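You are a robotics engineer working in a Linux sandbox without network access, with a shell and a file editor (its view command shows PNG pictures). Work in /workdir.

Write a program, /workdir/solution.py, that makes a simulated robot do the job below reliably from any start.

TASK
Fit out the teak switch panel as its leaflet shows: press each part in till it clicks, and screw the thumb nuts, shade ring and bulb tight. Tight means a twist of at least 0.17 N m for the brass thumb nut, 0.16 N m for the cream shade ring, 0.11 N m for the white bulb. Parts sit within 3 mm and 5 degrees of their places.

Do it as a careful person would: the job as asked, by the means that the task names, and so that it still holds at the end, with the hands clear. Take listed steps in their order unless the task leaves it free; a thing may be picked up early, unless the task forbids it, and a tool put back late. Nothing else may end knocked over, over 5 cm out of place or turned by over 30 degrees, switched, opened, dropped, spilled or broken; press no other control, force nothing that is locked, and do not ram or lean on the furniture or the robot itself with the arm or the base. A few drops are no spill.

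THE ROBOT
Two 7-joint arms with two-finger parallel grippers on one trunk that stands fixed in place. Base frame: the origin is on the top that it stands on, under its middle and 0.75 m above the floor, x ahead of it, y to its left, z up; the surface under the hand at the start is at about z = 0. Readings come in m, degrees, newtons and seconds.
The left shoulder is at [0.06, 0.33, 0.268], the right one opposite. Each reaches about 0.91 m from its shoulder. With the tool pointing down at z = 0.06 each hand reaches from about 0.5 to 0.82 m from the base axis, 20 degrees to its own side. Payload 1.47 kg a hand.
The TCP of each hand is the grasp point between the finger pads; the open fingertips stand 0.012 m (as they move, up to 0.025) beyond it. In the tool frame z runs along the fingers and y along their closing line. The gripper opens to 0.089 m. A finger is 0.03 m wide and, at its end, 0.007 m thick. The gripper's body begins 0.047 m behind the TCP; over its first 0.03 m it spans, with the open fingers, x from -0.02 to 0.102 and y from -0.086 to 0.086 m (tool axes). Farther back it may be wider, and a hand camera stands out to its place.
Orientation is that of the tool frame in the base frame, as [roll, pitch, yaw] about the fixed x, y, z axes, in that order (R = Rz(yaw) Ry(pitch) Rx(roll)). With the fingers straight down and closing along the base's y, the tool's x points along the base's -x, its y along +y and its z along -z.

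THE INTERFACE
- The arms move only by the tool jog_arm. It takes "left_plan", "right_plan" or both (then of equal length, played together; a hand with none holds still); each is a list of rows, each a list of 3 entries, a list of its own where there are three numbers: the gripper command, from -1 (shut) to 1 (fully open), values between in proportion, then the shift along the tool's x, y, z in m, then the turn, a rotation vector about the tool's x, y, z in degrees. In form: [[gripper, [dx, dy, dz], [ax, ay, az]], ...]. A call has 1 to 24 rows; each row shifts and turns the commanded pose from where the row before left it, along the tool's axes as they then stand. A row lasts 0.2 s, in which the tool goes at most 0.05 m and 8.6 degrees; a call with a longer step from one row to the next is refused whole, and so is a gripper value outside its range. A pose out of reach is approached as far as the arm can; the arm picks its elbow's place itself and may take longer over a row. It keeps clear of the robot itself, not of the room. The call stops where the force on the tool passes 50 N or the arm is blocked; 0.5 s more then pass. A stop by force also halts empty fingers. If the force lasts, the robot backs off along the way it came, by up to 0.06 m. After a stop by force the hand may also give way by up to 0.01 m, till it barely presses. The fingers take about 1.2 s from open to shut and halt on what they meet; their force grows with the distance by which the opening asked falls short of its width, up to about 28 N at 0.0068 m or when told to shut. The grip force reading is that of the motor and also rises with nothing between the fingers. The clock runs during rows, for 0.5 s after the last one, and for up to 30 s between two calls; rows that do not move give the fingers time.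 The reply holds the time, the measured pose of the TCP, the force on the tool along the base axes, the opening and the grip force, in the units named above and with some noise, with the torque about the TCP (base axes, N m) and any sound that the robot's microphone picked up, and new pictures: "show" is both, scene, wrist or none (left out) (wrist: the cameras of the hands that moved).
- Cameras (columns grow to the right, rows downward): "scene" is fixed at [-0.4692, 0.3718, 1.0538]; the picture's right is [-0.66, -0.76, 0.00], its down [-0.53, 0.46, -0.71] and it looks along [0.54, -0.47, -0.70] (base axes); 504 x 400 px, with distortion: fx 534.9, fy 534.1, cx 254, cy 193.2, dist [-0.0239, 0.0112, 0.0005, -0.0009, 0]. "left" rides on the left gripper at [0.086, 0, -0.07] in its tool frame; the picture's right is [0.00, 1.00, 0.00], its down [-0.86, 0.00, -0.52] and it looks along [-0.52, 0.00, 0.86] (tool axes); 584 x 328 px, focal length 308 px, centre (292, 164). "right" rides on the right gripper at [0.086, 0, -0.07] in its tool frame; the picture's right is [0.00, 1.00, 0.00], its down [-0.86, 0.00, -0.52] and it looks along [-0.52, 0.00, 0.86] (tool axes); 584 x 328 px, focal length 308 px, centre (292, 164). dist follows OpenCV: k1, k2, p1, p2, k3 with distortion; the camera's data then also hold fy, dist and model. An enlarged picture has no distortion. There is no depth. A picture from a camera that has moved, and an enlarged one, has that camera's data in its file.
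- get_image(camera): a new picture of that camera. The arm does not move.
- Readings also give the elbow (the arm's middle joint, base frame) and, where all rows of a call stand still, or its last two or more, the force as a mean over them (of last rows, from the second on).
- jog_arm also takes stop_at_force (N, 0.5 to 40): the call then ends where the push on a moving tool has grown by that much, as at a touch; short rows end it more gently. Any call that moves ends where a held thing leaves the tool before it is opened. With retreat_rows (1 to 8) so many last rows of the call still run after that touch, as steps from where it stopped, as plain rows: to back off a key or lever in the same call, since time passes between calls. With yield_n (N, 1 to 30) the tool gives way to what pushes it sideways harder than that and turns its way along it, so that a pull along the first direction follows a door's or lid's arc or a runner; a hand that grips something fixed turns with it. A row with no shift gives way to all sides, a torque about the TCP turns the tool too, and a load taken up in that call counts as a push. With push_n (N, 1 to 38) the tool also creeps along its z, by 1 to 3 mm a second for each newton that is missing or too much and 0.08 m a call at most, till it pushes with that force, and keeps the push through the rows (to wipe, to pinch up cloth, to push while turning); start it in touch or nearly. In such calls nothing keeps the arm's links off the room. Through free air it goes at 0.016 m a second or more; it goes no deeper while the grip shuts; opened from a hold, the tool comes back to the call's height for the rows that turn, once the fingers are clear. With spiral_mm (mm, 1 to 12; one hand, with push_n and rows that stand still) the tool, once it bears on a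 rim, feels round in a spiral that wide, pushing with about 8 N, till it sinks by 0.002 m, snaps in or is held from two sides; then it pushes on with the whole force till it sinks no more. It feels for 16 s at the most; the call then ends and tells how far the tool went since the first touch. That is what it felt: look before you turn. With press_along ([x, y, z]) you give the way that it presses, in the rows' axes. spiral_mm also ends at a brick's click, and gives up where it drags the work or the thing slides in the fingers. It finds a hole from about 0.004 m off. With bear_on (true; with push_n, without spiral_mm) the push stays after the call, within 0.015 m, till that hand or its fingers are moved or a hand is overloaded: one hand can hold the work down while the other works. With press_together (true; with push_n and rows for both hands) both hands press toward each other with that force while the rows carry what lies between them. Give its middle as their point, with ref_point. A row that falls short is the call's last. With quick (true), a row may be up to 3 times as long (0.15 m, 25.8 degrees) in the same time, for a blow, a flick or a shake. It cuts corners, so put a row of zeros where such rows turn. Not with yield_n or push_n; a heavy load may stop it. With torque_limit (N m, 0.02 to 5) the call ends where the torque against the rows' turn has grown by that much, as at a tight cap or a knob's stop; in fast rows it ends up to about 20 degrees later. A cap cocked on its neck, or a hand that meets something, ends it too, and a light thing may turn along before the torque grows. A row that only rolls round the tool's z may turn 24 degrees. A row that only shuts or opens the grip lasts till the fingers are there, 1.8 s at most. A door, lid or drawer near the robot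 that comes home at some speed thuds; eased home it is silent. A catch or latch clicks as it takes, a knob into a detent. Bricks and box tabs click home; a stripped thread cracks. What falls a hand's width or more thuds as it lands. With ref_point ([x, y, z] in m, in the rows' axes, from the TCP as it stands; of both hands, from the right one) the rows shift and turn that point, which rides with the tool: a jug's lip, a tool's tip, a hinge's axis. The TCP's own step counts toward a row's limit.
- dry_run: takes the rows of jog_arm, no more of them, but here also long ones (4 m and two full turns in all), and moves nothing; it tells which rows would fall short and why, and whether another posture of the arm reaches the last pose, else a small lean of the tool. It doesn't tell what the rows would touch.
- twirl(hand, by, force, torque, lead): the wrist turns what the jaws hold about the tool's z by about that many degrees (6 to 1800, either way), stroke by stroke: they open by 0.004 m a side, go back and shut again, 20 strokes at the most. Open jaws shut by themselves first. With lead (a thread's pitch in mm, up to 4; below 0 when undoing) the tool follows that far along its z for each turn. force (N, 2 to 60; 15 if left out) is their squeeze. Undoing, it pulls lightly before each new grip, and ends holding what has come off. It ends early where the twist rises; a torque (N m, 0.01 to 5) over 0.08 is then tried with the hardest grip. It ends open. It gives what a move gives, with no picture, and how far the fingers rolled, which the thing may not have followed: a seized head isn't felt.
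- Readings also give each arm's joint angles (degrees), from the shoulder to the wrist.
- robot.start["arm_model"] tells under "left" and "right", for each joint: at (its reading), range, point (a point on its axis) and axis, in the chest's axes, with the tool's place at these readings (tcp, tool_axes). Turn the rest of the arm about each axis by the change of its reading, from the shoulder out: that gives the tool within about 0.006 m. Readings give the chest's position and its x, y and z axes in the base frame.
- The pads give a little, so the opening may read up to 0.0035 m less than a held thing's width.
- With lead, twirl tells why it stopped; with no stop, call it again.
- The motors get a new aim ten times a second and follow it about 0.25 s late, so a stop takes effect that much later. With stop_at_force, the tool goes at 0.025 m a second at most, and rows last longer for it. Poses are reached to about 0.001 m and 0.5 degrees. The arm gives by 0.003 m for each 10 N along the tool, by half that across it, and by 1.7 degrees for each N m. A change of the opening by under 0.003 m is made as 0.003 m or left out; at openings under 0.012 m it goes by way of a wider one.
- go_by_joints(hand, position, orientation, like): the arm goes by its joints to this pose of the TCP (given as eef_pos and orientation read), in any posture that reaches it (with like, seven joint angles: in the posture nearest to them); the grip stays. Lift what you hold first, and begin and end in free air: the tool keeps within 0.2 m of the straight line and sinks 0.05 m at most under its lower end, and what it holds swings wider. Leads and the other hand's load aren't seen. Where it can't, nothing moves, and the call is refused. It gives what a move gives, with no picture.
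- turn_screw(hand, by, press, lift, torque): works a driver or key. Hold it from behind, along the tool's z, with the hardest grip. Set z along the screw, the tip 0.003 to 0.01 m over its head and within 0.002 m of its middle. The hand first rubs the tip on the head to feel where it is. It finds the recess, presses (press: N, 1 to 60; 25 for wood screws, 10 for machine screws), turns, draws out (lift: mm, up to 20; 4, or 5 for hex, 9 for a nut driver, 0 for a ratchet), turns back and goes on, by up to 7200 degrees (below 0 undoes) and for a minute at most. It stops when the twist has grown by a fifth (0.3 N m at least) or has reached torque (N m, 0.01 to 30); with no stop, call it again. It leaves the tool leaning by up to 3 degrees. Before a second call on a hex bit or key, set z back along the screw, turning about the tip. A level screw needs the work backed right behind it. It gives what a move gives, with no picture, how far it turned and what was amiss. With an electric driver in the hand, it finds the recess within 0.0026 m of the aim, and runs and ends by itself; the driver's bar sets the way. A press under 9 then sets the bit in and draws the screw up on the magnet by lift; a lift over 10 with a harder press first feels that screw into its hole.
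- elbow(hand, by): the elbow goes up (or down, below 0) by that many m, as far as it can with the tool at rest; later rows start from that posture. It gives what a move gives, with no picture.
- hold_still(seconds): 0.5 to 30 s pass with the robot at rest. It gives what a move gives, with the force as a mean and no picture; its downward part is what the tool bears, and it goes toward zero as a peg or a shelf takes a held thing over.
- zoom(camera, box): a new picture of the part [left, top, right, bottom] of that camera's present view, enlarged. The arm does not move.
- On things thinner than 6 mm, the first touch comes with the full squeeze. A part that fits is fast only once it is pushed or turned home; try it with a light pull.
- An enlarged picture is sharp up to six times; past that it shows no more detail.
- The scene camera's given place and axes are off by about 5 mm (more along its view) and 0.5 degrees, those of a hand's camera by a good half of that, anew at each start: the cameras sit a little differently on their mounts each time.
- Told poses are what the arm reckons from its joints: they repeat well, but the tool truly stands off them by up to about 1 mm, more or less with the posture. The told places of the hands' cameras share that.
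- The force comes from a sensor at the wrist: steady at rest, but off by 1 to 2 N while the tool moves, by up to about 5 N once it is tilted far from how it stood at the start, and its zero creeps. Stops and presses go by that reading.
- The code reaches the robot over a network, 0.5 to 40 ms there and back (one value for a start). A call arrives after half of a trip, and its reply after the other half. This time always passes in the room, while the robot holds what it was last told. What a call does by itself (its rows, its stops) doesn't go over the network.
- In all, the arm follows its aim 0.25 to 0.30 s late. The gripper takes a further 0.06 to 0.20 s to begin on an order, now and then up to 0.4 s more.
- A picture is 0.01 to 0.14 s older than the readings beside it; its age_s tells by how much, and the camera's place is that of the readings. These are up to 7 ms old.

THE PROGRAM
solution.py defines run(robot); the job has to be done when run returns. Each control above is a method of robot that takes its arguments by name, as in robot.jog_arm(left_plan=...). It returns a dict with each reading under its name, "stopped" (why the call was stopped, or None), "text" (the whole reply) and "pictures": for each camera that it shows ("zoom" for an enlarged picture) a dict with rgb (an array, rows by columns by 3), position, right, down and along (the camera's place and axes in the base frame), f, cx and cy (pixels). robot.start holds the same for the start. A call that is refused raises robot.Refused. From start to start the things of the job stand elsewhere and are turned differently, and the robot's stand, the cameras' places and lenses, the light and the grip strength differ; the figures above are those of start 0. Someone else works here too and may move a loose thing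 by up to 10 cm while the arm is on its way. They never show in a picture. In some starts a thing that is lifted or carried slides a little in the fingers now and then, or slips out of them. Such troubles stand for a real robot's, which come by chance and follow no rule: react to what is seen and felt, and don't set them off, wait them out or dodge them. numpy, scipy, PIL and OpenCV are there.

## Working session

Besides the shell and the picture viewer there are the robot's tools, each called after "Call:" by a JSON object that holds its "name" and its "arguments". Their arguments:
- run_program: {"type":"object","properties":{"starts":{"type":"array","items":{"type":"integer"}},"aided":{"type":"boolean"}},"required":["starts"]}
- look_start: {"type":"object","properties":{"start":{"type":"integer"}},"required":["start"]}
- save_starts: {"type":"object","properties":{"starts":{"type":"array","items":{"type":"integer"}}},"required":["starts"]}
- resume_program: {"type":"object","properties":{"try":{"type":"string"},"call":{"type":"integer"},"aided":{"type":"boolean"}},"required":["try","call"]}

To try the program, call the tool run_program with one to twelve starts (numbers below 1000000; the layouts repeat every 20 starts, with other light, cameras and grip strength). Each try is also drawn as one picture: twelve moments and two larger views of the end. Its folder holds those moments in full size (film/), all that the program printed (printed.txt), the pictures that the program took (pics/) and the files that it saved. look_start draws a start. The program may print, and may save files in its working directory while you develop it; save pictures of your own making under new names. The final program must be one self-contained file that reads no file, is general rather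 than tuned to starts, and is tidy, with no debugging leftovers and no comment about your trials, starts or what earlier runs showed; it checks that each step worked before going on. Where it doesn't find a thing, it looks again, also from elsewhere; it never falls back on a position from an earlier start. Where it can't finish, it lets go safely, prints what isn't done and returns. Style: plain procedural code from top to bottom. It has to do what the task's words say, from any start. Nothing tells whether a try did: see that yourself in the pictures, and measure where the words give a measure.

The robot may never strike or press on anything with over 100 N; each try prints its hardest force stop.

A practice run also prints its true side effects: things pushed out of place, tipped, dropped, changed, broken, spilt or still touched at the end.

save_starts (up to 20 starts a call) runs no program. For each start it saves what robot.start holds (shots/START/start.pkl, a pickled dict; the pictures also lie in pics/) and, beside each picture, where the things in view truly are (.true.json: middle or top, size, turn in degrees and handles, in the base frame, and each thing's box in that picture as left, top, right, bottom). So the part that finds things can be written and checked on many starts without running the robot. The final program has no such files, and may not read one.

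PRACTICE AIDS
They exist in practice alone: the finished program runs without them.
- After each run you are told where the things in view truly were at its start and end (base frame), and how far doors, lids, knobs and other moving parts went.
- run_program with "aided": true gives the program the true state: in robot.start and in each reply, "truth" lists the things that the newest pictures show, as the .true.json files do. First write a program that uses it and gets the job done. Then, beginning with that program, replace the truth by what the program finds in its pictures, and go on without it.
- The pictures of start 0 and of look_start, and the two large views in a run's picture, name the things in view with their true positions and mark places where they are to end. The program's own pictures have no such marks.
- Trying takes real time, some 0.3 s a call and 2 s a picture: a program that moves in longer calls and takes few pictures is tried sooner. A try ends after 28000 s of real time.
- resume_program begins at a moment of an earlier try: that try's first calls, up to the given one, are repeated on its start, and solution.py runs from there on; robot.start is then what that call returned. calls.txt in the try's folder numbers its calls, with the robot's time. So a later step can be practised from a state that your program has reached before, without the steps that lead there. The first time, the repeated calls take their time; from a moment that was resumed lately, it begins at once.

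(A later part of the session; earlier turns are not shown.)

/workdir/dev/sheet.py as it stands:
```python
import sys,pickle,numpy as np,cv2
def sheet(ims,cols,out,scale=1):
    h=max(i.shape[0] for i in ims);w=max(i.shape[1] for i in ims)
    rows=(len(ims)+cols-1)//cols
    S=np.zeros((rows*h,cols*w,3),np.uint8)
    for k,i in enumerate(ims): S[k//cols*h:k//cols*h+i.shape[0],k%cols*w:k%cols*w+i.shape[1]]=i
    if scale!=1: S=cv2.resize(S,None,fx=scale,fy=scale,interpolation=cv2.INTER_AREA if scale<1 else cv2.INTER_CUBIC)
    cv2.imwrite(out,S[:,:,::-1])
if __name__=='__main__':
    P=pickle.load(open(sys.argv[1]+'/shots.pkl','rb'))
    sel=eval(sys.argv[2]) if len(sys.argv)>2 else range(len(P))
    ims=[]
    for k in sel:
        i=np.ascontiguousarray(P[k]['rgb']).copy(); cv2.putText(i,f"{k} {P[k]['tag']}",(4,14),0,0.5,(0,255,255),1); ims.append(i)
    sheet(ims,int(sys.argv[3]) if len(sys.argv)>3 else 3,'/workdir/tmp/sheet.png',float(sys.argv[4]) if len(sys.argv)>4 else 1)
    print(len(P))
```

```bash
cd /workdir; d=$(ls -d runs/* | tail -1); cat $d/printed.txt | cut -c1-420; python3 dev/sheet.py $d
```

```text
joints like [  7 -49   0 152   0  77  97] t 5.2 l [299.4 300.  250.1] [179.9, 0.0, 90.0] F [0.1, 0.0, -0.3] T [0.0, 0.01, -0.01] gap 0.0887 0.1 q [  5 -49   2 152   1  77  96]  []
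========= 0 (0, 0)
still t 6.5 r [ 186.7 -710.2  356.5] [-179.9, 0.0, -179.9] F [-0.1, 0.0, 0.0] T [-0.01, -0.02, 0.01] gap 0.0599 0.0 q [-70 -15  -2 111   0  83 109]  []
joints like [ 72  -6 -12 138  -2  48  35] t 10.7 r [263.8  19.3 144.8] [179.9, 0.2, 25.8] F [0.1, 0.0, -0.2] T [0.01, 0.02, -0.01] gap 0.0599 0.1 q [ 68  -6  -8 138  -1  48  35]  []
move t 12.6 r [264.2  18.7  72.2] [180.0, 0.0, 26.3] F [0.0, 0.0, 0.0] T [-0.01, 0.01, 0.0] gap 0.0599 0.1 q [ 67   4  -8 142   1  35  33]  []
move t 13.9 r [264.2  19.4  44.2] [-179.9, -0.3, 25.8] F [-0.4, -0.2, 0.0] T [0.03, -0.05, 0.0] gap 0.0599 0.2 q [ 67   8  -7 143   2  29  33]  []
  settle t 14.9 r [264.2  19.4  43.7] [179.9, 0.1, 25.8] F [0.0, 0.0, -0.2] T [-0.01, 0.01, 0.0] gap 0.0599 0.1 q [ 67   8  -7 142   2  30  32]  []
  settle t 15.8 r [263.4  18.2  43.6] [179.9, 0.1, 26.3] F [-0.2, 0.2, -0.4] T [-0.03, -0.03, 0.0] gap 0.0599 0.0 q [ 67   8  -7 143   2  30  32]  []
  settle t 16.8 r [264.2  19.7  43.9] [-180.0, -0.2, 26.0] F [0.2, -0.1, -0.2] T [0.02, 0.02, 0.0] gap 0.0599 0.0 q [ 67   8  -7 143   2  29  32]  []
close t 18.6 r [264.2  19.8  43.9] [-180.0, -0.2, 26.0] F [0.0, -0.1, 0.0] T [0.0, 0.0, 0.0] gap 0.0461 26.7 q [ 67   8  -7 143   2  29  32]  []
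still t 19.5 r [264.2  19.8  43.9] [-180.0, -0.2, 26.0] F [0.0, -0.1, 0.0] T [0.02, 0.0, 0.0] gap 0.0461 27.1 q [ 67   8  -7 143   2  29  32]  []
move t 20.9 r [264.5  18.  143.3] [180.0, 0.1, 26.0] F [0.0, -0.2, -0.5] T [0.03, 0.0, 0.0] gap 0.0461 26.9 q [ 66  -6  -6 138  -1  48  34]  []
joints like [ 29 -57   1 176   1  61 -61] t 23.5 r [ 230.  -232.3  127.2] [179.8, 0.1, 89.9] F [0.1, -0.1, -0.3] T [0.0, 0.01, 0.0] gap 0.0461 27.6 q [ 29 -57   1 176   1  61 -60]  []
move t 24.8 r [ 229.2 -232.8   81.9] [-179.5, -0.1, 89.8] F [-0.2, -0.3, -0.6] T [0.04, -0.03, 0.0] gap 0.0461 27.1 q [ 29 -49   0 181   1  48 -61]  []
  settle t 25.8 r [ 230.4 -232.6   81.9] [179.7, -0.1, 90.4] F [-0.1, -0.1, -0.5] T [0.0, -0.02, 0.0] gap 0.0461 26.6 q [ 29 -49   0 181   0  48 -61]  []
  settle t 26.7 r [ 229.9 -231.8   81.8] [-179.9, 0.2, 89.9] F [0.2, 0.0, -0.4] T [-0.01, 0.03, 0.0] gap 0.0461 27.3 q [ 30 -49   1 181   1  48 -60]  []
  settle t 27.6 r [ 230.3 -232.5   81.5] [179.7, -0.2, 89.9] F [0.0, -0.1, -0.4] T [0.01, 0.0, 0.0] gap 0.0461 27.6 q [ 29 -49   1 181   1  48 -60]  []
seat z 0.05764863591852569
down t 31.6 r [ 230.5 -232.    64.8] [-179.9, 0.3, 90.2] F [0.6, -0.3, -0.9] T [0.02, -0.07, 0.01] gap 0.0461 27.3 q [ 78 -75 -68 176 -67  76 -16] STOP ["stopped in row 11 (right hand): the force on the tool changed by as much as was asked; the commanded pose now lies on the row's line, as far along as the tool got"]
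push t 33.1 r [ 231.1 -232.3   63.5] [-179.8, 0.3, 90.2] F [-1.9, -1.4, 11.5] T [-0.07, 0.08, 0.0] gap 0.0461 27.2 q [ 78 -74 -68 176 -67  76 -16]  []
push t 34.6 r [ 231.3 -232.2   59.3] [-180.0, 0.1, 90.1] F [-3.8, -3.7, 22.4] T [-0.02, 0.09, 0.02] gap 0.0461 27.4 q [ 77 -74 -70 176 -69  75 -16]  ['heard: snap']
rest t 35.8 r [ 231.3 -232.2   59.3] [-180.0, 0.1, 90.1] F [-3.7, -3.7, 22.3] T [-0.02, 0.09, 0.01] gap 0.0461 28.0 q [ 77 -74 -70 176 -69  75 -16]  []
open t 37.2 r [ 231.2 -232.2   59.3] [-180.0, 0.2, 90.2] F [0.2, 0.1, -0.3] T [-0.01, 0.03, 0.0] gap 0.056 0.1 q [ 78 -73 -69 176 -68  75 -16]  []
move t 38.3 r [ 229.3 -232.8  120.9] [180.0, -0.3, 89.7] F [0.3, -0.1, -0.1] T [0.0, 0.04, 0.01] gap 0.056 0.0 q [ 79 -81 -53 172 -52  86 -17]  []
[([0.231, -0.233, 0.037], 90.0, 0), ([0.382, -0.08, 0.022], 74.0, 0), ([0.119, -0.204, 0.022], 97.0, 0), ([0.34, -0.154, 0.022], -92.0, 0), ([0.153, -0.106, 0.022], 3.0, 0), ([0.271, -0.145, 0.022], -11.0, 0), ([0.356, 0.083, 0.022], 132.0, 0)]
========= 1 (0.0015, 0)
still t 39.2 r [ 229.3 -232.7  120.9] [180.0, -0.3, 89.7] F [0.4, -0.2, -0.2] T [0.02, 0.05, 0.0] gap 0.0599 0.1 q [ 79 -81 -53 172 -52  86 -17]  []
joints like [ 29  -5   9 137   1  48 -37] t 42.2 r [381.4 -80.7 143.1] [179.9, 0.2, 74.0] F [0.3, -0.2, -0.2] T [0.02, 0.04, 0.0] gap 0.0599 0.1 q [ 30  -5   8 138   1  48 -37]  []
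move t 43.4 r [382.6 -79.7  74.5] [-179.8, -0.2, 74.0] F [-0.1, -0.3, 0.0] T [0.03, -0.01, 0.01] gap 0.0599 0.1 q [ 30   4   8 141   0  35 -36]  []
move t 44.9 r [382.  -79.8  43.8] [179.8, 0.0, 74.0] F [0.0, 0.1, 0.0] T [-0.03, 0.0, 0.0] gap 0.0599 0.1 q [ 30   9   8 142  -3  30 -34]  []
close t 46.8 r [381.8 -79.8  43.7] [179.9, 0.1, 74.0] F [0.2, 0.0, 0.4] T [-0.01, 0.03, 0.0] gap 0.0461 26.8 q [ 30   9   8 142  -3  30 -34]  []
still t 47.7 r [381.8 -79.8  43.7] [179.9, 0.1, 74.0] F [0.1, 0.1, 0.3] T [-0.02, 0.01, 0.0] gap 0.0461 26.8 q [ 30   9   8 142  -3  30 -34]  []
move t 49.8 r [382.6 -79.6 143.4] [179.9, 0.1, 74.0] F [0.1, 0.0, -0.5] T [0.0, 0.01, 0.0] gap 0.0461 26.6 q [ 30  -5   8 137   1  48 -37]  []
joints like [ 23 -62  -2 177  -2  65 -67] t 51.6 r [ 231.8 -261.6  127.5] [180.0, 0.1, 89.9] F [0.1, -0.2, -0.6] T [0.03, 0.02, 0.0] gap 0.0461 27.3 q [ 23 -62  -1 177  -1  64 -67]  []
move t 53.0 r [ 231.6 -261.4   82. ] [180.0, 0.2, 89.9] F [-0.1, 0.4, -0.6] T [-0.07, -0.01, 0.0] gap 0.0461 27.0 q [ 46 -60 -37 181 -38  60 -43]  []
  settle t 54.0 r [ 231.1 -261.8   81.1] [-179.9, -0.2, 90.2] F [0.1, -0.1, -0.5] T [0.02, 0.03, 0.0] gap 0.0461 27.1 q [ 46 -61 -38 181 -39  60 -44]  []
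  settle t 54.9 r [ 231.3 -261.8   81.2] [-179.9, -0.2, 90.2] F [0.2, -0.1, -0.6] T [0.02, 0.04, 0.0] gap 0.0461 26.9 q [ 46 -61 -38 181 -39  60 -44]  []
  settle t 55.9 r [ 231.2 -262.    82. ] [179.7, 0.2, 89.7] F [-0.3, 0.1, -0.5] T [-0.01, -0.04, 0.0] gap 0.0461 27.3 q [ 46 -61 -38 181 -38  60 -43]  []
seat z 0.05764863591852569
down t 57.7 r [ 231.3 -261.8   74.2] [179.9, 0.2, 89.8] F [0.2, -0.4, -0.4] T [0.0, 0.03, 0.0] gap 0.0461 27.5 q [ 49 -61 -44 181 -44  60 -40] STOP ["stopped in row 6 (right hand): the force on the tool changed by as much as was asked; the commanded pose now lies on the row's line, as far along as the tool got"]
spiral t 61.2 r [ 231.4 -262.5   59.1] [-180.0, 0.1, 90.0] F [-0.4, -0.2, 0.8] T [-0.03, -0.03, 0.01] gap 0.0461 26.9 q [ 57 -64 -58 181 -58  64 -32] STOP ['the right tool went since the first touch: [-0.0003, -0.0004, -0.0114]', 'heard: snap', 'stopped in row 10 (right hand): it sank and bears again, or is held from two sides; the commanded pose is now the measured one']
rest t 62.3 r [ 231.4 -262.6   59.1] [-180.0, 0.1, 90.0] F [-1.0, 0.1, 0.3] T [-0.01, -0.05, 0.01] gap 0.0461 27.6 q [ 57 -64 -58 181 -58  64 -32]  []
open t 63.3 r [ 231.4 -262.6   59.1] [-180.0, 0.1, 89.9] F [-0.2, -0.3, -0.3] T [0.04, -0.03, 0.0] gap 0.056 0.0 q [ 57 -64 -58 181 -58  64 -32]  []
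move t 64.4 r [ 231.4 -261.5  127.7] [179.9, 0.1, 90.0] F [0.0, 0.0, -0.5] T [-0.01, 0.0, -0.01] gap 0.056 0.1 q [ 61 -76 -43 174 -42  80 -33]  []
[([0.231, -0.233, 0.037], 90.0, 0), ([0.231, -0.262, 0.037], 90.0, 0), ([0.119, -0.204, 0.022], 97.0, 0), ([0.34, -0.154, 0.022], -92.0, 0), ([0.153, -0.106, 0.022], 3.0, 0), ([0.271, -0.145, 0.022], -11.0, 0), ([0.356, 0.083, 0.022], 132.0, 0)]
========= 3 (0, 0.003)
still t 65.4 r [ 231.5 -261.5  127.7] [-180.0, 0.1, 90.0] F [-0.1, 0.1, -0.4] T [-0.01, -0.02, 0.0] gap 0.0599 0.0 q [ 61 -76 -43 174 -42  80 -33]  []
joints like [ 34 -20  -2 152  -1  48 -55] t 67.3 r [ 340.4 -153.5  143.8] [179.9, 0.2, 87.9] F [0.0, -0.1, -0.2] T [0.0, 0.0, 0.0] gap 0.0599 0.1 q [ 34 -20  -2 152  -1  48 -55]  []
move t 68.5 r [ 339.7 -154.2   73.2] [-179.7, -0.1, 87.8] F [-0.2, -0.2, -0.3] T [0.02, -0.03, 0.0] gap 0.0599 0.1 q [ 34 -10  -2 156   0  33 -56]  []
move t 70.0 r [ 340.2 -153.9   43.8] [-179.9, -0.2, 88.3] F [0.0, -0.4, -0.2] T [0.05, 0.01, 0.0] gap 0.0599 0.0 q [ 34  -4  -2 157   0  26 -56]  []
close t 71.8 r [ 340.3 -153.6   44.1] [179.9, 0.0, 88.3] F [0.0, -0.3, -0.1] T [0.04, 0.0, 0.0] gap 0.0461 27.4 q [ 34  -4  -2 158   0  26 -56]  []
still t 72.8 r [ 340.2 -153.6   44.1] [179.9, 0.0, 88.3] F [0.1, -0.2, 0.0] T [0.03, 0.0, 0.0] gap 0.0461 27.1 q [ 34  -4  -2 158   0  26 -56]  []
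move t 74.1 r [ 339.4 -153.8  143.4] [179.9, 0.0, 88.3] F [0.1, -0.1, -0.5] T [0.01, 0.03, 0.0] gap 0.0461 26.9 q [ 34 -20  -2 152  -1  48 -56]  []
joints like [ -7 -70  14 179  14  71 -97] t 75.8 r [ 229.7 -317.6  127.4] [-179.9, -0.2, 90.2] F [0.1, -0.3, -0.8] T [0.04, 0.02, 0.0] gap 0.0461 27.2 q [ -8 -70  14 179  14  71 -98]  []
move t 77.6 r [ 230.7 -317.3   81.7] [180.0, 0.1, 89.7] F [0.3, -0.1, -0.4] T [0.01, 0.04, 0.01] gap 0.0461 27.6 q [ 41 -80 -56 181 -56  80 -48]  []
  settle t 78.5 r [ 230.1 -316.8   81.5] [179.9, 0.1, 90.2] F [-0.3, -0.3, -0.4] T [0.03, -0.04, 0.0] gap 0.0461 27.2 q [ 42 -82 -57 181 -57  81 -48]  []
  settle t 79.5 r [ 229.8 -317.9   81.4] [180.0, 0.1, 90.1] F [-0.2, -0.1, -0.5] T [0.02, -0.03, 0.0] gap 0.0461 27.4 q [ 41 -82 -56 181 -57  81 -48]  []
  settle t 80.4 r [ 230.1 -316.6   82.3] [180.0, 0.1, 89.7] F [-0.1, -0.1, -0.4] T [0.01, -0.01, 0.0] gap 0.0461 27.6 q [ 42 -82 -56 181 -56  81 -47]  []
seat z 0.05764863591852569
down t 82.5 r [ 230.5 -316.5   76.8] [-180.0, 0.1, 89.6] F [-0.1, -0.3, -0.1] T [0.07, -0.01, 0.01] gap 0.0461 27.3 q [  53 -102  -70  179  -70  102  -37] STOP ["stopped in row 5 (right hand): the force on the tool changed by as much as was asked; the commanded pose now lies on the row's line, as far along as the tool got"]
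spiral t 88.5 r [ 230.6 -320.5   59. ] [179.9, 0.2, 90.5] F [0.8, 0.1, 0.7] T [0.0, 0.03, 0.01] gap 0.0461 26.9 q [  50 -105  -78  181  -78  105  -40] STOP ['the right tool went since the first touch: [0.0, -0.0037, -0.0177]', 'heard: snap', 'stopped in row 10 (right hand): it sank and bears again, or is held from two sides; the commanded pose is now the measured one']
rest t 89.6 r [ 230.6 -320.5   59. ] [179.9, 0.2, 90.5] F [0.5, -0.1, 0.3] T [0.02, 0.04, 0.0] gap 0.0461 27.6 q [  50 -105  -78  181  -78  105  -40]  []
open t 90.8 r [ 230.6 -320.5   58.9] [179.9, 0.2, 90.5] F [0.0, -0.1, -0.2] T [0.0, 0.01, 0.0] gap 0.056 0.0 q [  50 -105  -78  181  -78  105  -40]  []
move t 91.9 r [ 230.2 -317.4  127.7] [179.9, 0.0, 90.0] F [0.1, -0.1, -0.4] T [0.0, 0.01, 0.0] gap 0.056 0.1 q [  60 -100  -53  174  -54  103  -36]  []
[([0.231, -0.233, 0.037], 90.0, 0), ([0.231, -0.262, 0.037], 90.0, 0), ([0.119, -0.204, 0.022], 97.0, 0), ([0.23, -0.32, 0.037], -90.0, 0), ([0.153, -0.106, 0.022], 3.0, 0), ([0.271, -0.145, 0.022], -11.0, 0), ([0.356, 0.083, 0.022], 132.0, 0)]
========= 5 (-0.0025, -0.002)
still t 93.2 r [ 230.1 -317.3  127.6] [179.9, 0.0, 90.0] F [0.1, -0.1, -0.4] T [0.01, 0.02, 0.0] gap 0.0599 0.0 q [  60 -100  -53  174  -54  103  -36]  []
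joints like [ 43 -32  -1 161  -1  51  53] t 95.7 r [ 270.9 -144.3  143.8] [180.0, 0.1, -11.2] F [0.1, 0.0, -0.5] T [0.0, 0.0, -0.01] gap 0.0599 0.1 q [ 41 -32   0 161   0  51  52]  []
move t 96.8 r [ 271.5 -145.4   73.3] [-179.9, 0.1, -11.1] F [0.1, -0.4, -0.3] T [0.05, 0.01, 0.0] gap 0.0599 0.2 q [ 41 -20   0 166   0  34  52]  []
move t 98.1 r [ 270.9 -144.3   45.9] [179.5, -0.4, -10.6] F [-1.6, 0.2, 6.2] T [-0.23, 0.04, -0.04] gap 0.0605 1.7 q [ 40 -13   2 167  -1  27  53]  []
  settle t 99.1 r [ 271.3 -144.8   45.7] [179.5, 0.2, -11.3] F [-5.4, 1.1, 14.0] T [-0.56, 0.22, -0.14] gap 0.0612 3.0 q [ 40 -13   1 167   0  27  52]  []
  settle t 100.0 r [ 271.3 -144.4   45.6] [179.5, 0.0, -11.1] F [-5.0, 0.7, 16.7] T [-0.68, 0.25, -0.23] gap 0.0612 4.2 q [ 40 -13   1 167   0  27  53]  []
  settle t 100.9 r [ 271.1 -145.5   45.5] [179.6, -0.1, -11.1] F [-8.4, -1.0, 25.3] T [-1.05, 0.32, -0.32] gap 0.0628 7.0 q [ 40 -13   1 167   0  26  53]  []
close t 102.8 r [ 270.5 -151.    48. ] [178.8, -0.1, -11.4] F [-10.3, -14.2, 37.2] T [-1.45, 0.49, -0.19] gap 0.0461 27.8 q [ 40 -14   1 167  -1  28  53]  []
still t 103.7 r [ 270.6 -150.9   48. ] [178.8, -0.1, -11.4] F [-10.2, -14.1, 37.1] T [-1.44, 0.49, -0.2] gap 0.0461 27.8 q [ 40 -14   1 167  -1  28  53]  []
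move t 105.1 r [ 269.4 -145.1  133.1] [-177.5, 0.1, -10.2] F [0.3, -0.4, -0.7] T [0.05, 0.04, 0.0] gap 0.0461 26.4 q [ 40 -33   0 164   2  47  49]  []
joints like [ -16  -66   -1  179   -1   68 -106] t 108.8 r [ 227.5 -380.8  128. ] [180.0, 0.1, 89.8] F [0.2, -0.1, -0.5] T [0.01, 0.04, 0.0] gap 0.0461 26.9 q [ -15  -66   -3  179   -3   68 -105]  []
move t 110.2 r [ 227.8 -380.9   81.3] [180.0, -0.1, 90.2] F [-0.1, -0.4, 0.3] T [0.01, -0.03, 0.0] gap 0.0461 27.2 q [ 16 -73 -51 181 -51  72 -74]  []
  settle t 111.2 r [ 227.8 -380.9   81.3] [180.0, -0.1, 90.2] F [-0.2, -0.2, 0.1] T [0.02, -0.02, 0.0] gap 0.0461 27.1 q [ 16 -73 -51 181 -51  72 -74]  []
  settle t 112.1 r [ 227.4 -380.2   81.2] [180.0, -0.1, 89.7] F [-0.1, -0.3, -0.2] T [0.05, -0.03, 0.0] gap 0.0461 27.0 q [ 17 -74 -52 181 -52  74 -72]  []
  settle t 113.0 r [ 227.2 -380.1   82.3] [-179.7, 0.3, 90.2] F [-0.3, -0.3, -0.3] T [0.04, -0.04, 0.0] gap 0.0461 26.9 q [ 17 -74 -51 181 -52  74 -72]  []
seat z 0.05764863591852569
down t 114.2 r [ 227.9 -380.6   81.3] [180.0, 0.3, 90.2] F [0.2, -0.5, 0.2] T [0.03, 0.01, 0.0] gap 0.0461 26.6 q [ 17 -74 -52 181 -52  74 -72] STOP ["stopped in row 3 (right hand): the force on the tool changed by as much as was asked; the commanded pose now lies on the row's line, as far along as the tool got"]
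spiral t 121.5 r [ 231.2 -378.6   63.4] [179.9, -0.7, 90.3] F [-0.6, -0.5, 0.5] T [0.0, -0.04, -0.01] gap 0.0461 26.9 q [ 17 -68 -57 182 -57  67 -72] STOP ['the right tool went since the first touch: [0.0028, 0.0023, -0.0179]', 'heard: snap', 'stops so far: 1', "stopped in row 10 (right hand): the arm was blocked (arm near the robot's body); the commanded pose is now the measured one"]
rest t 122.6 r [ 231.3 -378.6   63.4] [-180.0, -0.7, 90.3] F [-0.9, -0.2, -0.6] T [0.0, -0.03, -0.02] gap 0.0461 27.0 q [ 17 -68 -57 182 -57  67 -72]  ['stops so far: 1']
open t 123.8 r [ 231.3 -378.6   63.4] [-180.0, -0.7, 90.3] F [0.1, -0.5, 0.0] T [0.07, 0.01, 0.01] gap 0.056 0.1 q [ 17 -68 -57 182 -57  67 -72]  ['stops so far: 1']
move t 124.9 r [ 227.6 -381.2  127.8] [180.0, -0.1, 89.8] F [0.0, -0.1, -0.1] T [0.0, 0.0, 0.0] gap 0.056 0.2 q [ 20 -80 -42 176 -41  83 -72]  ['stops so far: 1']
[([0.231, -0.232, 0.037], 90.0, 0), ([0.231, -0.261, 0.037], 90.0, 0), ([0.119, -0.204, 0.022], 97.0, 0), ([0.231, -0.319, 0.037], -90.0, 0), ([0.153, -0.106, 0.022], 3.0, 0), ([0.231, -0.377, 0.037], 90.0, 0), ([0.356, 0.083, 0.022], 132.0, 0)]
joints like [-44 -29   1 141   1  69 -43] t 126.9 r [ 300.4 -550.5  249.3] [-179.8, 0.2, 0.0] F [0.1, -0.3, -0.3] T [0.04, -0.01, 0.02] gap 0.056 0.1 q [-42 -29  -1 140   0  69 -42]  ['stops so far: 1']
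joints like [ 13 -11   3 122  32 102  43] t 128.7 l [300.  120.  300.4] [-179.7, 44.9, 30.3] F [0.2, -0.3, -0.6] T [0.0, 0.09, -0.04] gap 0.0887 0.1 q [ 13 -11   3 122  32 102  43]  ['stops so far: 1']
still t 129.6 l [300.  120.1 300.2] [-179.7, 44.9, 30.5] F [0.1, -0.1, -0.4] T [-0.01, 0.07, -0.02] gap 0.0887 0.0 q [ 13 -11   3 122  32 102  43]  ['stops so far: 1']
refused [0.1  0.22 0.3 ] [-54.0686 -85.1959 -12.0185 162.234   27.7354 140.5867  55.    ] it found no way there; nothing moved
still t 130.6 l [300.  120.1 300.2] [-179.7, 44.9, 30.5] F [0.2, -0.1, -0.5] T [-0.01, 0.09, -0.03] gap 0.0887 0.0 q [ 13 -11   3 122  32 102  43]  ['stops so far: 1']
joints like [ 20  17  -6  73  42 140  49] t 132.3 l [350.2 100.4 449.7] [-179.9, 59.7, 15.3] F [0.1, 0.1, -0.4] T [-0.02, 0.08, -0.01] gap 0.0887 0.0 q [ 18  16  -3  73  42 139  49]  ['stops so far: 1']
still t 133.2 l [350.  100.4 449.7] [-179.9, 59.8, 15.3] F [0.1, 0.1, -0.3] T [-0.01, 0.08, 0.0] gap 0.0887 0.0 q [ 18  16  -3  73  42 139  49]  ['stops so far: 1']
19
```

```bash
cd /workdir && ls -la . dev runs | head -80 && cat dev/g0.py
```

```text
.:
total 52
drwxr-xr-x  8 agent agent  4096 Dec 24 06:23 .
drwxr-xr-x 22 root  root   4096 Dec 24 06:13 ..
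drwxr-xr-x  2 agent agent  4096 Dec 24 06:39 dev
drwxr-xr-x  2 agent agent  4096 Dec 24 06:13 pics
drwxr-xr-x  9 agent agent  4096 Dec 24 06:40 runs
drwxr-xr-x 22 agent agent  4096 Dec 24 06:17 shots
-rw-r--r--  1 agent agent 18137 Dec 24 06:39 solution.py
drwxr-xr-x  3 agent agent  4096 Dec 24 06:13 start0
drwxr-xr-x  2 agent agent  4096 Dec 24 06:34 tmp

dev:
total 84
drwxr-xr-x 2 agent agent  4096 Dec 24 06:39 .
drwxr-xr-x 8 agent agent  4096 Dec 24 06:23 ..
-rw-r--r-- 1 agent agent   755 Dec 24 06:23 e1.py
-rw-r--r-- 1 agent agent  1837 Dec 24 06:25 e2.py
-rw-r--r-- 1 agent agent  1796 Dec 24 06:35 e3.py
-rw-r--r-- 1 agent agent  1524 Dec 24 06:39 e4.py
-rw-r--r-- 1 agent agent 10822 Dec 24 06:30 g0.py
-rw-r--r-- 1 agent agent  3568 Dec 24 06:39 k0.py
-rw-r--r-- 1 agent agent  4728 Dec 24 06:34 m0.py
-rw-r--r-- 1 agent agent  3032 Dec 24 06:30 meas.py
-rwxr-xr-x 1 agent agent   132 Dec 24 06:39 mk.sh
-rw-r--r-- 1 agent agent   904 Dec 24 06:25 sheet.py
-rw-r--r-- 1 agent agent   883 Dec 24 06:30 t1.py
-rw-r--r-- 1 agent agent  1268 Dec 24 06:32 t2.py
-rw-r--r-- 1 agent agent   546 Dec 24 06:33 t3.py
-rw-r--r-- 1 agent agent  1811 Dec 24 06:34 t4.py
-rw-r--r-- 1 agent agent  3432 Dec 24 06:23 x0.py
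-rw-r--r-- 1 agent agent  2956 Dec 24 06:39 x1.py

runs:
total 36
drwxr-xr-x 9 agent agent 4096 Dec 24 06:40 .
drwxr-xr-x 8 agent agent 4096 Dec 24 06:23 ..
drwxr-xr-x 3 agent agent 4096 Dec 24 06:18 002_start1
drwxr-xr-x 4 agent agent 4096 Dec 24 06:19 003_start0
drwxr-xr-x 4 agent agent 4096 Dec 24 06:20 004_start0
drwxr-xr-x 4 agent agent 4096 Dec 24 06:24 005_start0
drwxr-xr-x 4 agent agent 4096 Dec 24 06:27 006_start0
drwxr-xr-x 4 agent agent 4096 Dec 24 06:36 007_start0
drwxr-xr-x 4 agent agent 4096 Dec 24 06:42 008_start0
import cv2
import numpy as np
from scipy.optimize import least_squares
from scipy.spatial import ConvexHull
from scipy.spatial.transform import Rotation

MM = 0.001
UP = np.array([0.0, 0.0, 1.0])

# ---------------------------------------------------------------- poses


def turn(axis, degrees):
    """4x4 turn about the x, y or z axis."""
    pose = np.eye(4)
    i, j = {"x": (1, 2), "y": (2, 0), "z": (0, 1)}[axis]
    c, s = np.cos(np.radians(degrees)), np.sin(np.radians(degrees))
    pose[i, i], pose[i, j], pose[j, i], pose[j, j] = c, -s, s, c
    return pose


def shift(x=0.0, y=0.0, z=0.0):
    pose = np.eye(4)
    pose[:3, 3] = x, y, z
    return pose


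def step_pose(step):
    """Pose from three shifts (m) and a rotation vector (rad)."""
    pose = shift(*step[:3])
    pose[:3, :3] = cv2.Rodrigues(np.array(step[3:], float))[0]
    return pose


def pose_step(pose):
    return np.r_[pose[:3, 3], Rotation.from_matrix(pose[:3, :3]).as_rotvec()]


def inverse(pose):
    back = np.eye(4)
    back[:3, :3] = pose[:3, :3].T
    back[:3, 3] = -pose[:3, :3].T @ pose[:3, 3]
    return back


def carried(pose, points):
    return np.asarray(points) @ pose[:3, :3].T + pose[:3, 3]


def apart(a, b):
    """Distance (m) and angle (degrees) between two poses."""
    cosine = (np.sum(a[:3, :3] * b[:3, :3]) - 1) / 2
    return np.linalg.norm(a[:3, 3] - b[:3, 3]), np.degrees(np.arccos(np.clip(cosine, -1, 1)))


def heading(direction):
    return np.degrees(np.arctan2(direction[1], direction[0]))


# ---------------------------------------------------------------- shapes (given in mm)


def oblong(width, depth, z, radius=0.01, x=0.0, y=0.0):
    angles = np.radians([0, 45, 90] if radius > 0.5 else [45])
    points = []
    for quarter, (sx, sy) in enumerate([(1, 1), (-1, 1), (-1, -1), (1, -1)]):
        for a in angles + quarter * np.pi / 2:
            points.append([x + sx * (width / 2 - radius) + radius * np.cos(a),
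                           y + sy * (depth / 2 - radius) + radius * np.sin(a), z])
    return np.array(points) * MM


def circle(radius, z, x=0.0, y=0.0):
    a = np.linspace(0, 2 * np.pi, 24 if radius > 4.5 else 12, endpoint=False)
    return np.stack([x + radius * np.cos(a), y + radius * np.sin(a), z + 0 * a], 1) * MM


def block(width, depth, low, high, radius=2.0, bevels=(0.0, 0.0), taper=0.0):
    """Corner points of a block with rounded uprights and bevelled lower and upper rims."""
    levels = [(low, bevels[0]), (low + bevels[0], 0), (high - bevels[1], taper), (high, taper + bevels[1])]
    return np.vstack([oblong(width - 2 * less, depth - 2 * less, z, max(radius - less + taper, 0.6))
                      for z, less in levels])


def turned(profile, x=0.0, y=0.0):
    """Corner points of a round body from (radius, height) pairs."""
    return np.vstack([circle(radius, z, x, y) for radius, z in profile])


def convex_body(points):
    """Faces and edges of the hull of some points; each edge knows the normals on its two sides."""
    hull = ConvexHull(points)
    normals = hull.equations[:, :3]
    edges = []
    for face, (corners, neighbours) in enumerate(zip(hull.simplices, hull.neighbors)):
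        for k, other in enumerate(neighbours):
            if other > face and normals[face] @ normals[other] < 0.99999:
                edges.append([points[corners[k - 1]], points[corners[k - 2]], normals[face], normals[other]])
    return {"points": points[hull.vertices], "planes": np.unique(hull.equations.round(6), axis=0),
            "edges": np.array(edges)}


def make_shape(bodies, marks=()):
    """A shape of convex bodies; marks are closed outlines, anticlockwise as seen from outside."""
    bodies = [convex_body(points) for points in bodies]
    edges = [body["edges"] for body in bodies]
    for outline in marks:
        following = np.roll(outline, -1, 0)
        normal = np.cross(outline, following).sum(0)
        normal = np.tile(normal / np.linalg.norm(normal), (len(outline), 1))
        edges.append(np.stack([outline, following, normal, normal], 1))
    edges = np.vstack(edges)
    bend = np.sum(edges[:, 2] * edges[:, 3], 1)
    points = np.vstack([body["points"] for body in bodies])
    middle = (points.min(0) + points.max(0)) / 2
    return {"bodies": bodies, "marks": marks, "edges": edges, "sharp": (bend < 0.4) | (bend > 0.99999),
            "points": points, "middle": middle, "radius": np.linalg.norm(points - middle, axis=1).max()}


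# ---------------------------------------------------------------- fitting shapes to pictures


def make_view(picture, camera):
    tones = np.sqrt(picture["rgb"].astype(np.float32) + 4) * 16
    return {"rgb": picture["rgb"], "tones": cv2.GaussianBlur(tones, (0, 0), 0.8), "camera": camera,
            "f": picture["f"], "centre": np.array([picture["cx"], picture["cy"]]) - 0.5}


def told_camera(picture):
    camera = shift(*picture["position"])
    axes = np.stack([picture["right"], picture["down"], picture["along"]], 1)
    camera[:3, :3] = Rotation.from_matrix(axes).as_matrix()
    return camera


def pixels_of(view, points):
    local = carried(inverse(view["camera"]), points)
    return view["centre"] + view["f"] * local[..., :2] / np.maximum(local[..., 2:], 1e-3)


def in_picture(view, pixels, margin=3):
    height, width = view["rgb"].shape[:2]
    return np.all((pixels > margin) & (pixels < np.array([width, height]) - 1 - margin), -1)


def hidden_by(shape, pose, eye, points, grow):
    """Which points have the shape, grown by so much, between them and the eye."""
    back = inverse(pose)
    eye, points = carried(back, eye), carried(back, points)
    rays = points - eye
    reach = np.clip(rays @ (shape["middle"] - eye) / np.sum(rays * rays, 1), 0, 1)
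    near = np.linalg.norm(eye + rays * reach[:, None] - shape["middle"], axis=1) < shape["radius"] + 0.004
    hidden = np.zeros(len(points), bool)
    for body in shape["bodies"] if near.any() else []:
        normals = body["planes"][:, :3]
        outside = normals @ eye + body["planes"][:, 3] - grow
        rate = rays[near] @ normals.T
        crossing = -outside / np.where(np.abs(rate) < 1e-12, 1e-12, rate)
        enters = np.where(rate < 0, crossing, 0).max(1)
        leaves = np.where(rate >= 0, crossing, 1).min(1)
        hidden[near] |= enters < np.minimum(leaves, 1)
    return hidden


def seen_edges(shape, pose, view, others=(), spacing=4.0):
    """Points along the shape's visible edges and the edges' directions, in the shape's own frame."""
    eye = view["camera"][:3, 3]
    start, end, left, right = shape["edges"].transpose(1, 0, 2)
    sight = carried(inverse(pose), eye) - (start + end) / 2
    distance = np.linalg.norm(sight, axis=1)
    faces_left, faces_right = np.sum(sight * left, 1) > 0, np.sum(sight * right, 1) > 0
    shown = (faces_left != faces_right) | (shape["sharp"] & faces_left)
    start, run, sight, distance = start[shown], (end - start)[shown], sight[shown], distance[shown]
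    length = np.linalg.norm(np.cross(run, sight), axis=1) * view["f"] / distance ** 2
    ends = np.cumsum(length)
    at = np.arange(spacing / 2, ends[-1], spacing)
    edge = np.searchsorted(ends, at)
    points = start[edge] + run[edge] * (1 - (ends[edge] - at) / length[edge])[:, None]
    world = carried(pose, points)
    keep = in_picture(view, pixels_of(view, world))
    keep[keep] = ~hidden_by(shape, pose, eye, world[keep], -0.15 * MM)
    for other, other_pose in others:
        keep[keep] = ~hidden_by(other, other_pose, eye, world[keep], other.get("halo", -0.15 * MM))
    return points[keep], (run / np.linalg.norm(run, axis=1)[:, None])[edge][keep]


def edge_pixels(view, pose, points, directions):
    """Where edge points lie in the picture, and the unit vectors across the edges there."""
    pixels = pixels_of(view, carried(pose, points))
    along = pixels_of(view, carried(pose, points + directions * 1e-4)) - pixels
    along /= np.linalg.norm(along, axis=1)[:, None] + 1e-12
    return pixels, np.stack([-along[:, 1], along[:, 0]], 1)


def nearest_edges(view, pixels, across, reach):
    """For each point, how far across the nearest clear edge lies (px) and how clear it is (0 to 1)."""
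    half = int(np.ceil(2 * reach)) + 3
    steps = np.arange(-half, half + 1.0)
    along = np.stack([across[:, 1], -across[:, 0]], 1)
    lines = pixels[:, None] + across[:, None] * steps[None, :, None]
    profile = sum(cv2.remap(view["tones"], (lines + along[:, None] * side).astype(np.float32), None,
                            cv2.INTER_LINEAR, borderMode=cv2.BORDER_REPLICATE) for side in (-1.5, 0, 1.5)) / 3
    slope = np.linalg.norm(profile[:, 2:] - profile[:, :-2], axis=2) / 2
    before, here, after = slope[:, :-2], slope[:, 1:-1], slope[:, 2:]
    offsets = steps[2:-2] + np.clip((before - after) / (2 * (before - 2 * here + after) - 1e-6), -0.5, 0.5)
    clear = np.where((here > before) & (here >= after), here ** 2 / (here ** 2 + 6.0 ** 2), 0)
    best = np.argmax(clear * np.exp(-0.5 * (offsets / reach) ** 2), 1)
    rows = np.arange(len(pixels))
    return offsets[rows, best], clear[rows, best]


def fit_shape(shape, pose, view, spread, others=(), reaches=(4, 3, 2, 1.5, 1, 1), axes=None):
    """Moves a shape onto the picture's edges.

    spread is how far it may be off in three shifts (mm) and three turns (degrees), about its middle and along
    the given axes. Returns the pose, the share of its edges that the picture shows, and their number.
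    """
    spread = np.array(spread, float) * np.repeat([MM, np.pi / 180], 3)
    frame = shift(*carried(pose, shape["middle"]))
    if axes is not None:
        frame[:3, :3] = axes[:3, :3]
    inside = inverse(frame) @ pose
    amounts = np.zeros(6)
    share, points = 0.0, []
    for turn_number, reach in enumerate(reaches):
        if turn_number % 2 == 0:
            points, directions = seen_edges(shape, pose, view, others)
        if len(points) < 8:
            return pose, 0.0, len(points)
        pixels, across = edge_pixels(view, pose, points, directions)
        offsets, clear = nearest_edges(view, pixels, across, reach)
        share = np.mean(clear * np.exp(-0.5 * (offsets / 1.5) ** 2))
        moved = [frame @ step_pose((amounts + 1e-3 * unit) * spread) @ inside for unit in np.eye(6)]
        rates = np.stack([np.sum((pixels_of(view, carried(m, points)) - pixels) * across, 1) for m in moved], 1) / 1e-3
        change = np.zeros(6)
        for _ in range(3):
            weights = 0.5 * clear / (1 + ((offsets - rates @ change) / (0.6 * reach)) ** 2) ** 2 / reach ** 2
            change = np.linalg.solve(rates.T @ (rates * weights[:, None]) + np.eye(6),
                                     rates.T @ (weights * offsets) - amounts)
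        amounts += change
        pose = frame @ step_pose(amounts * spread) @ inside
    return pose, share, len(points)
```

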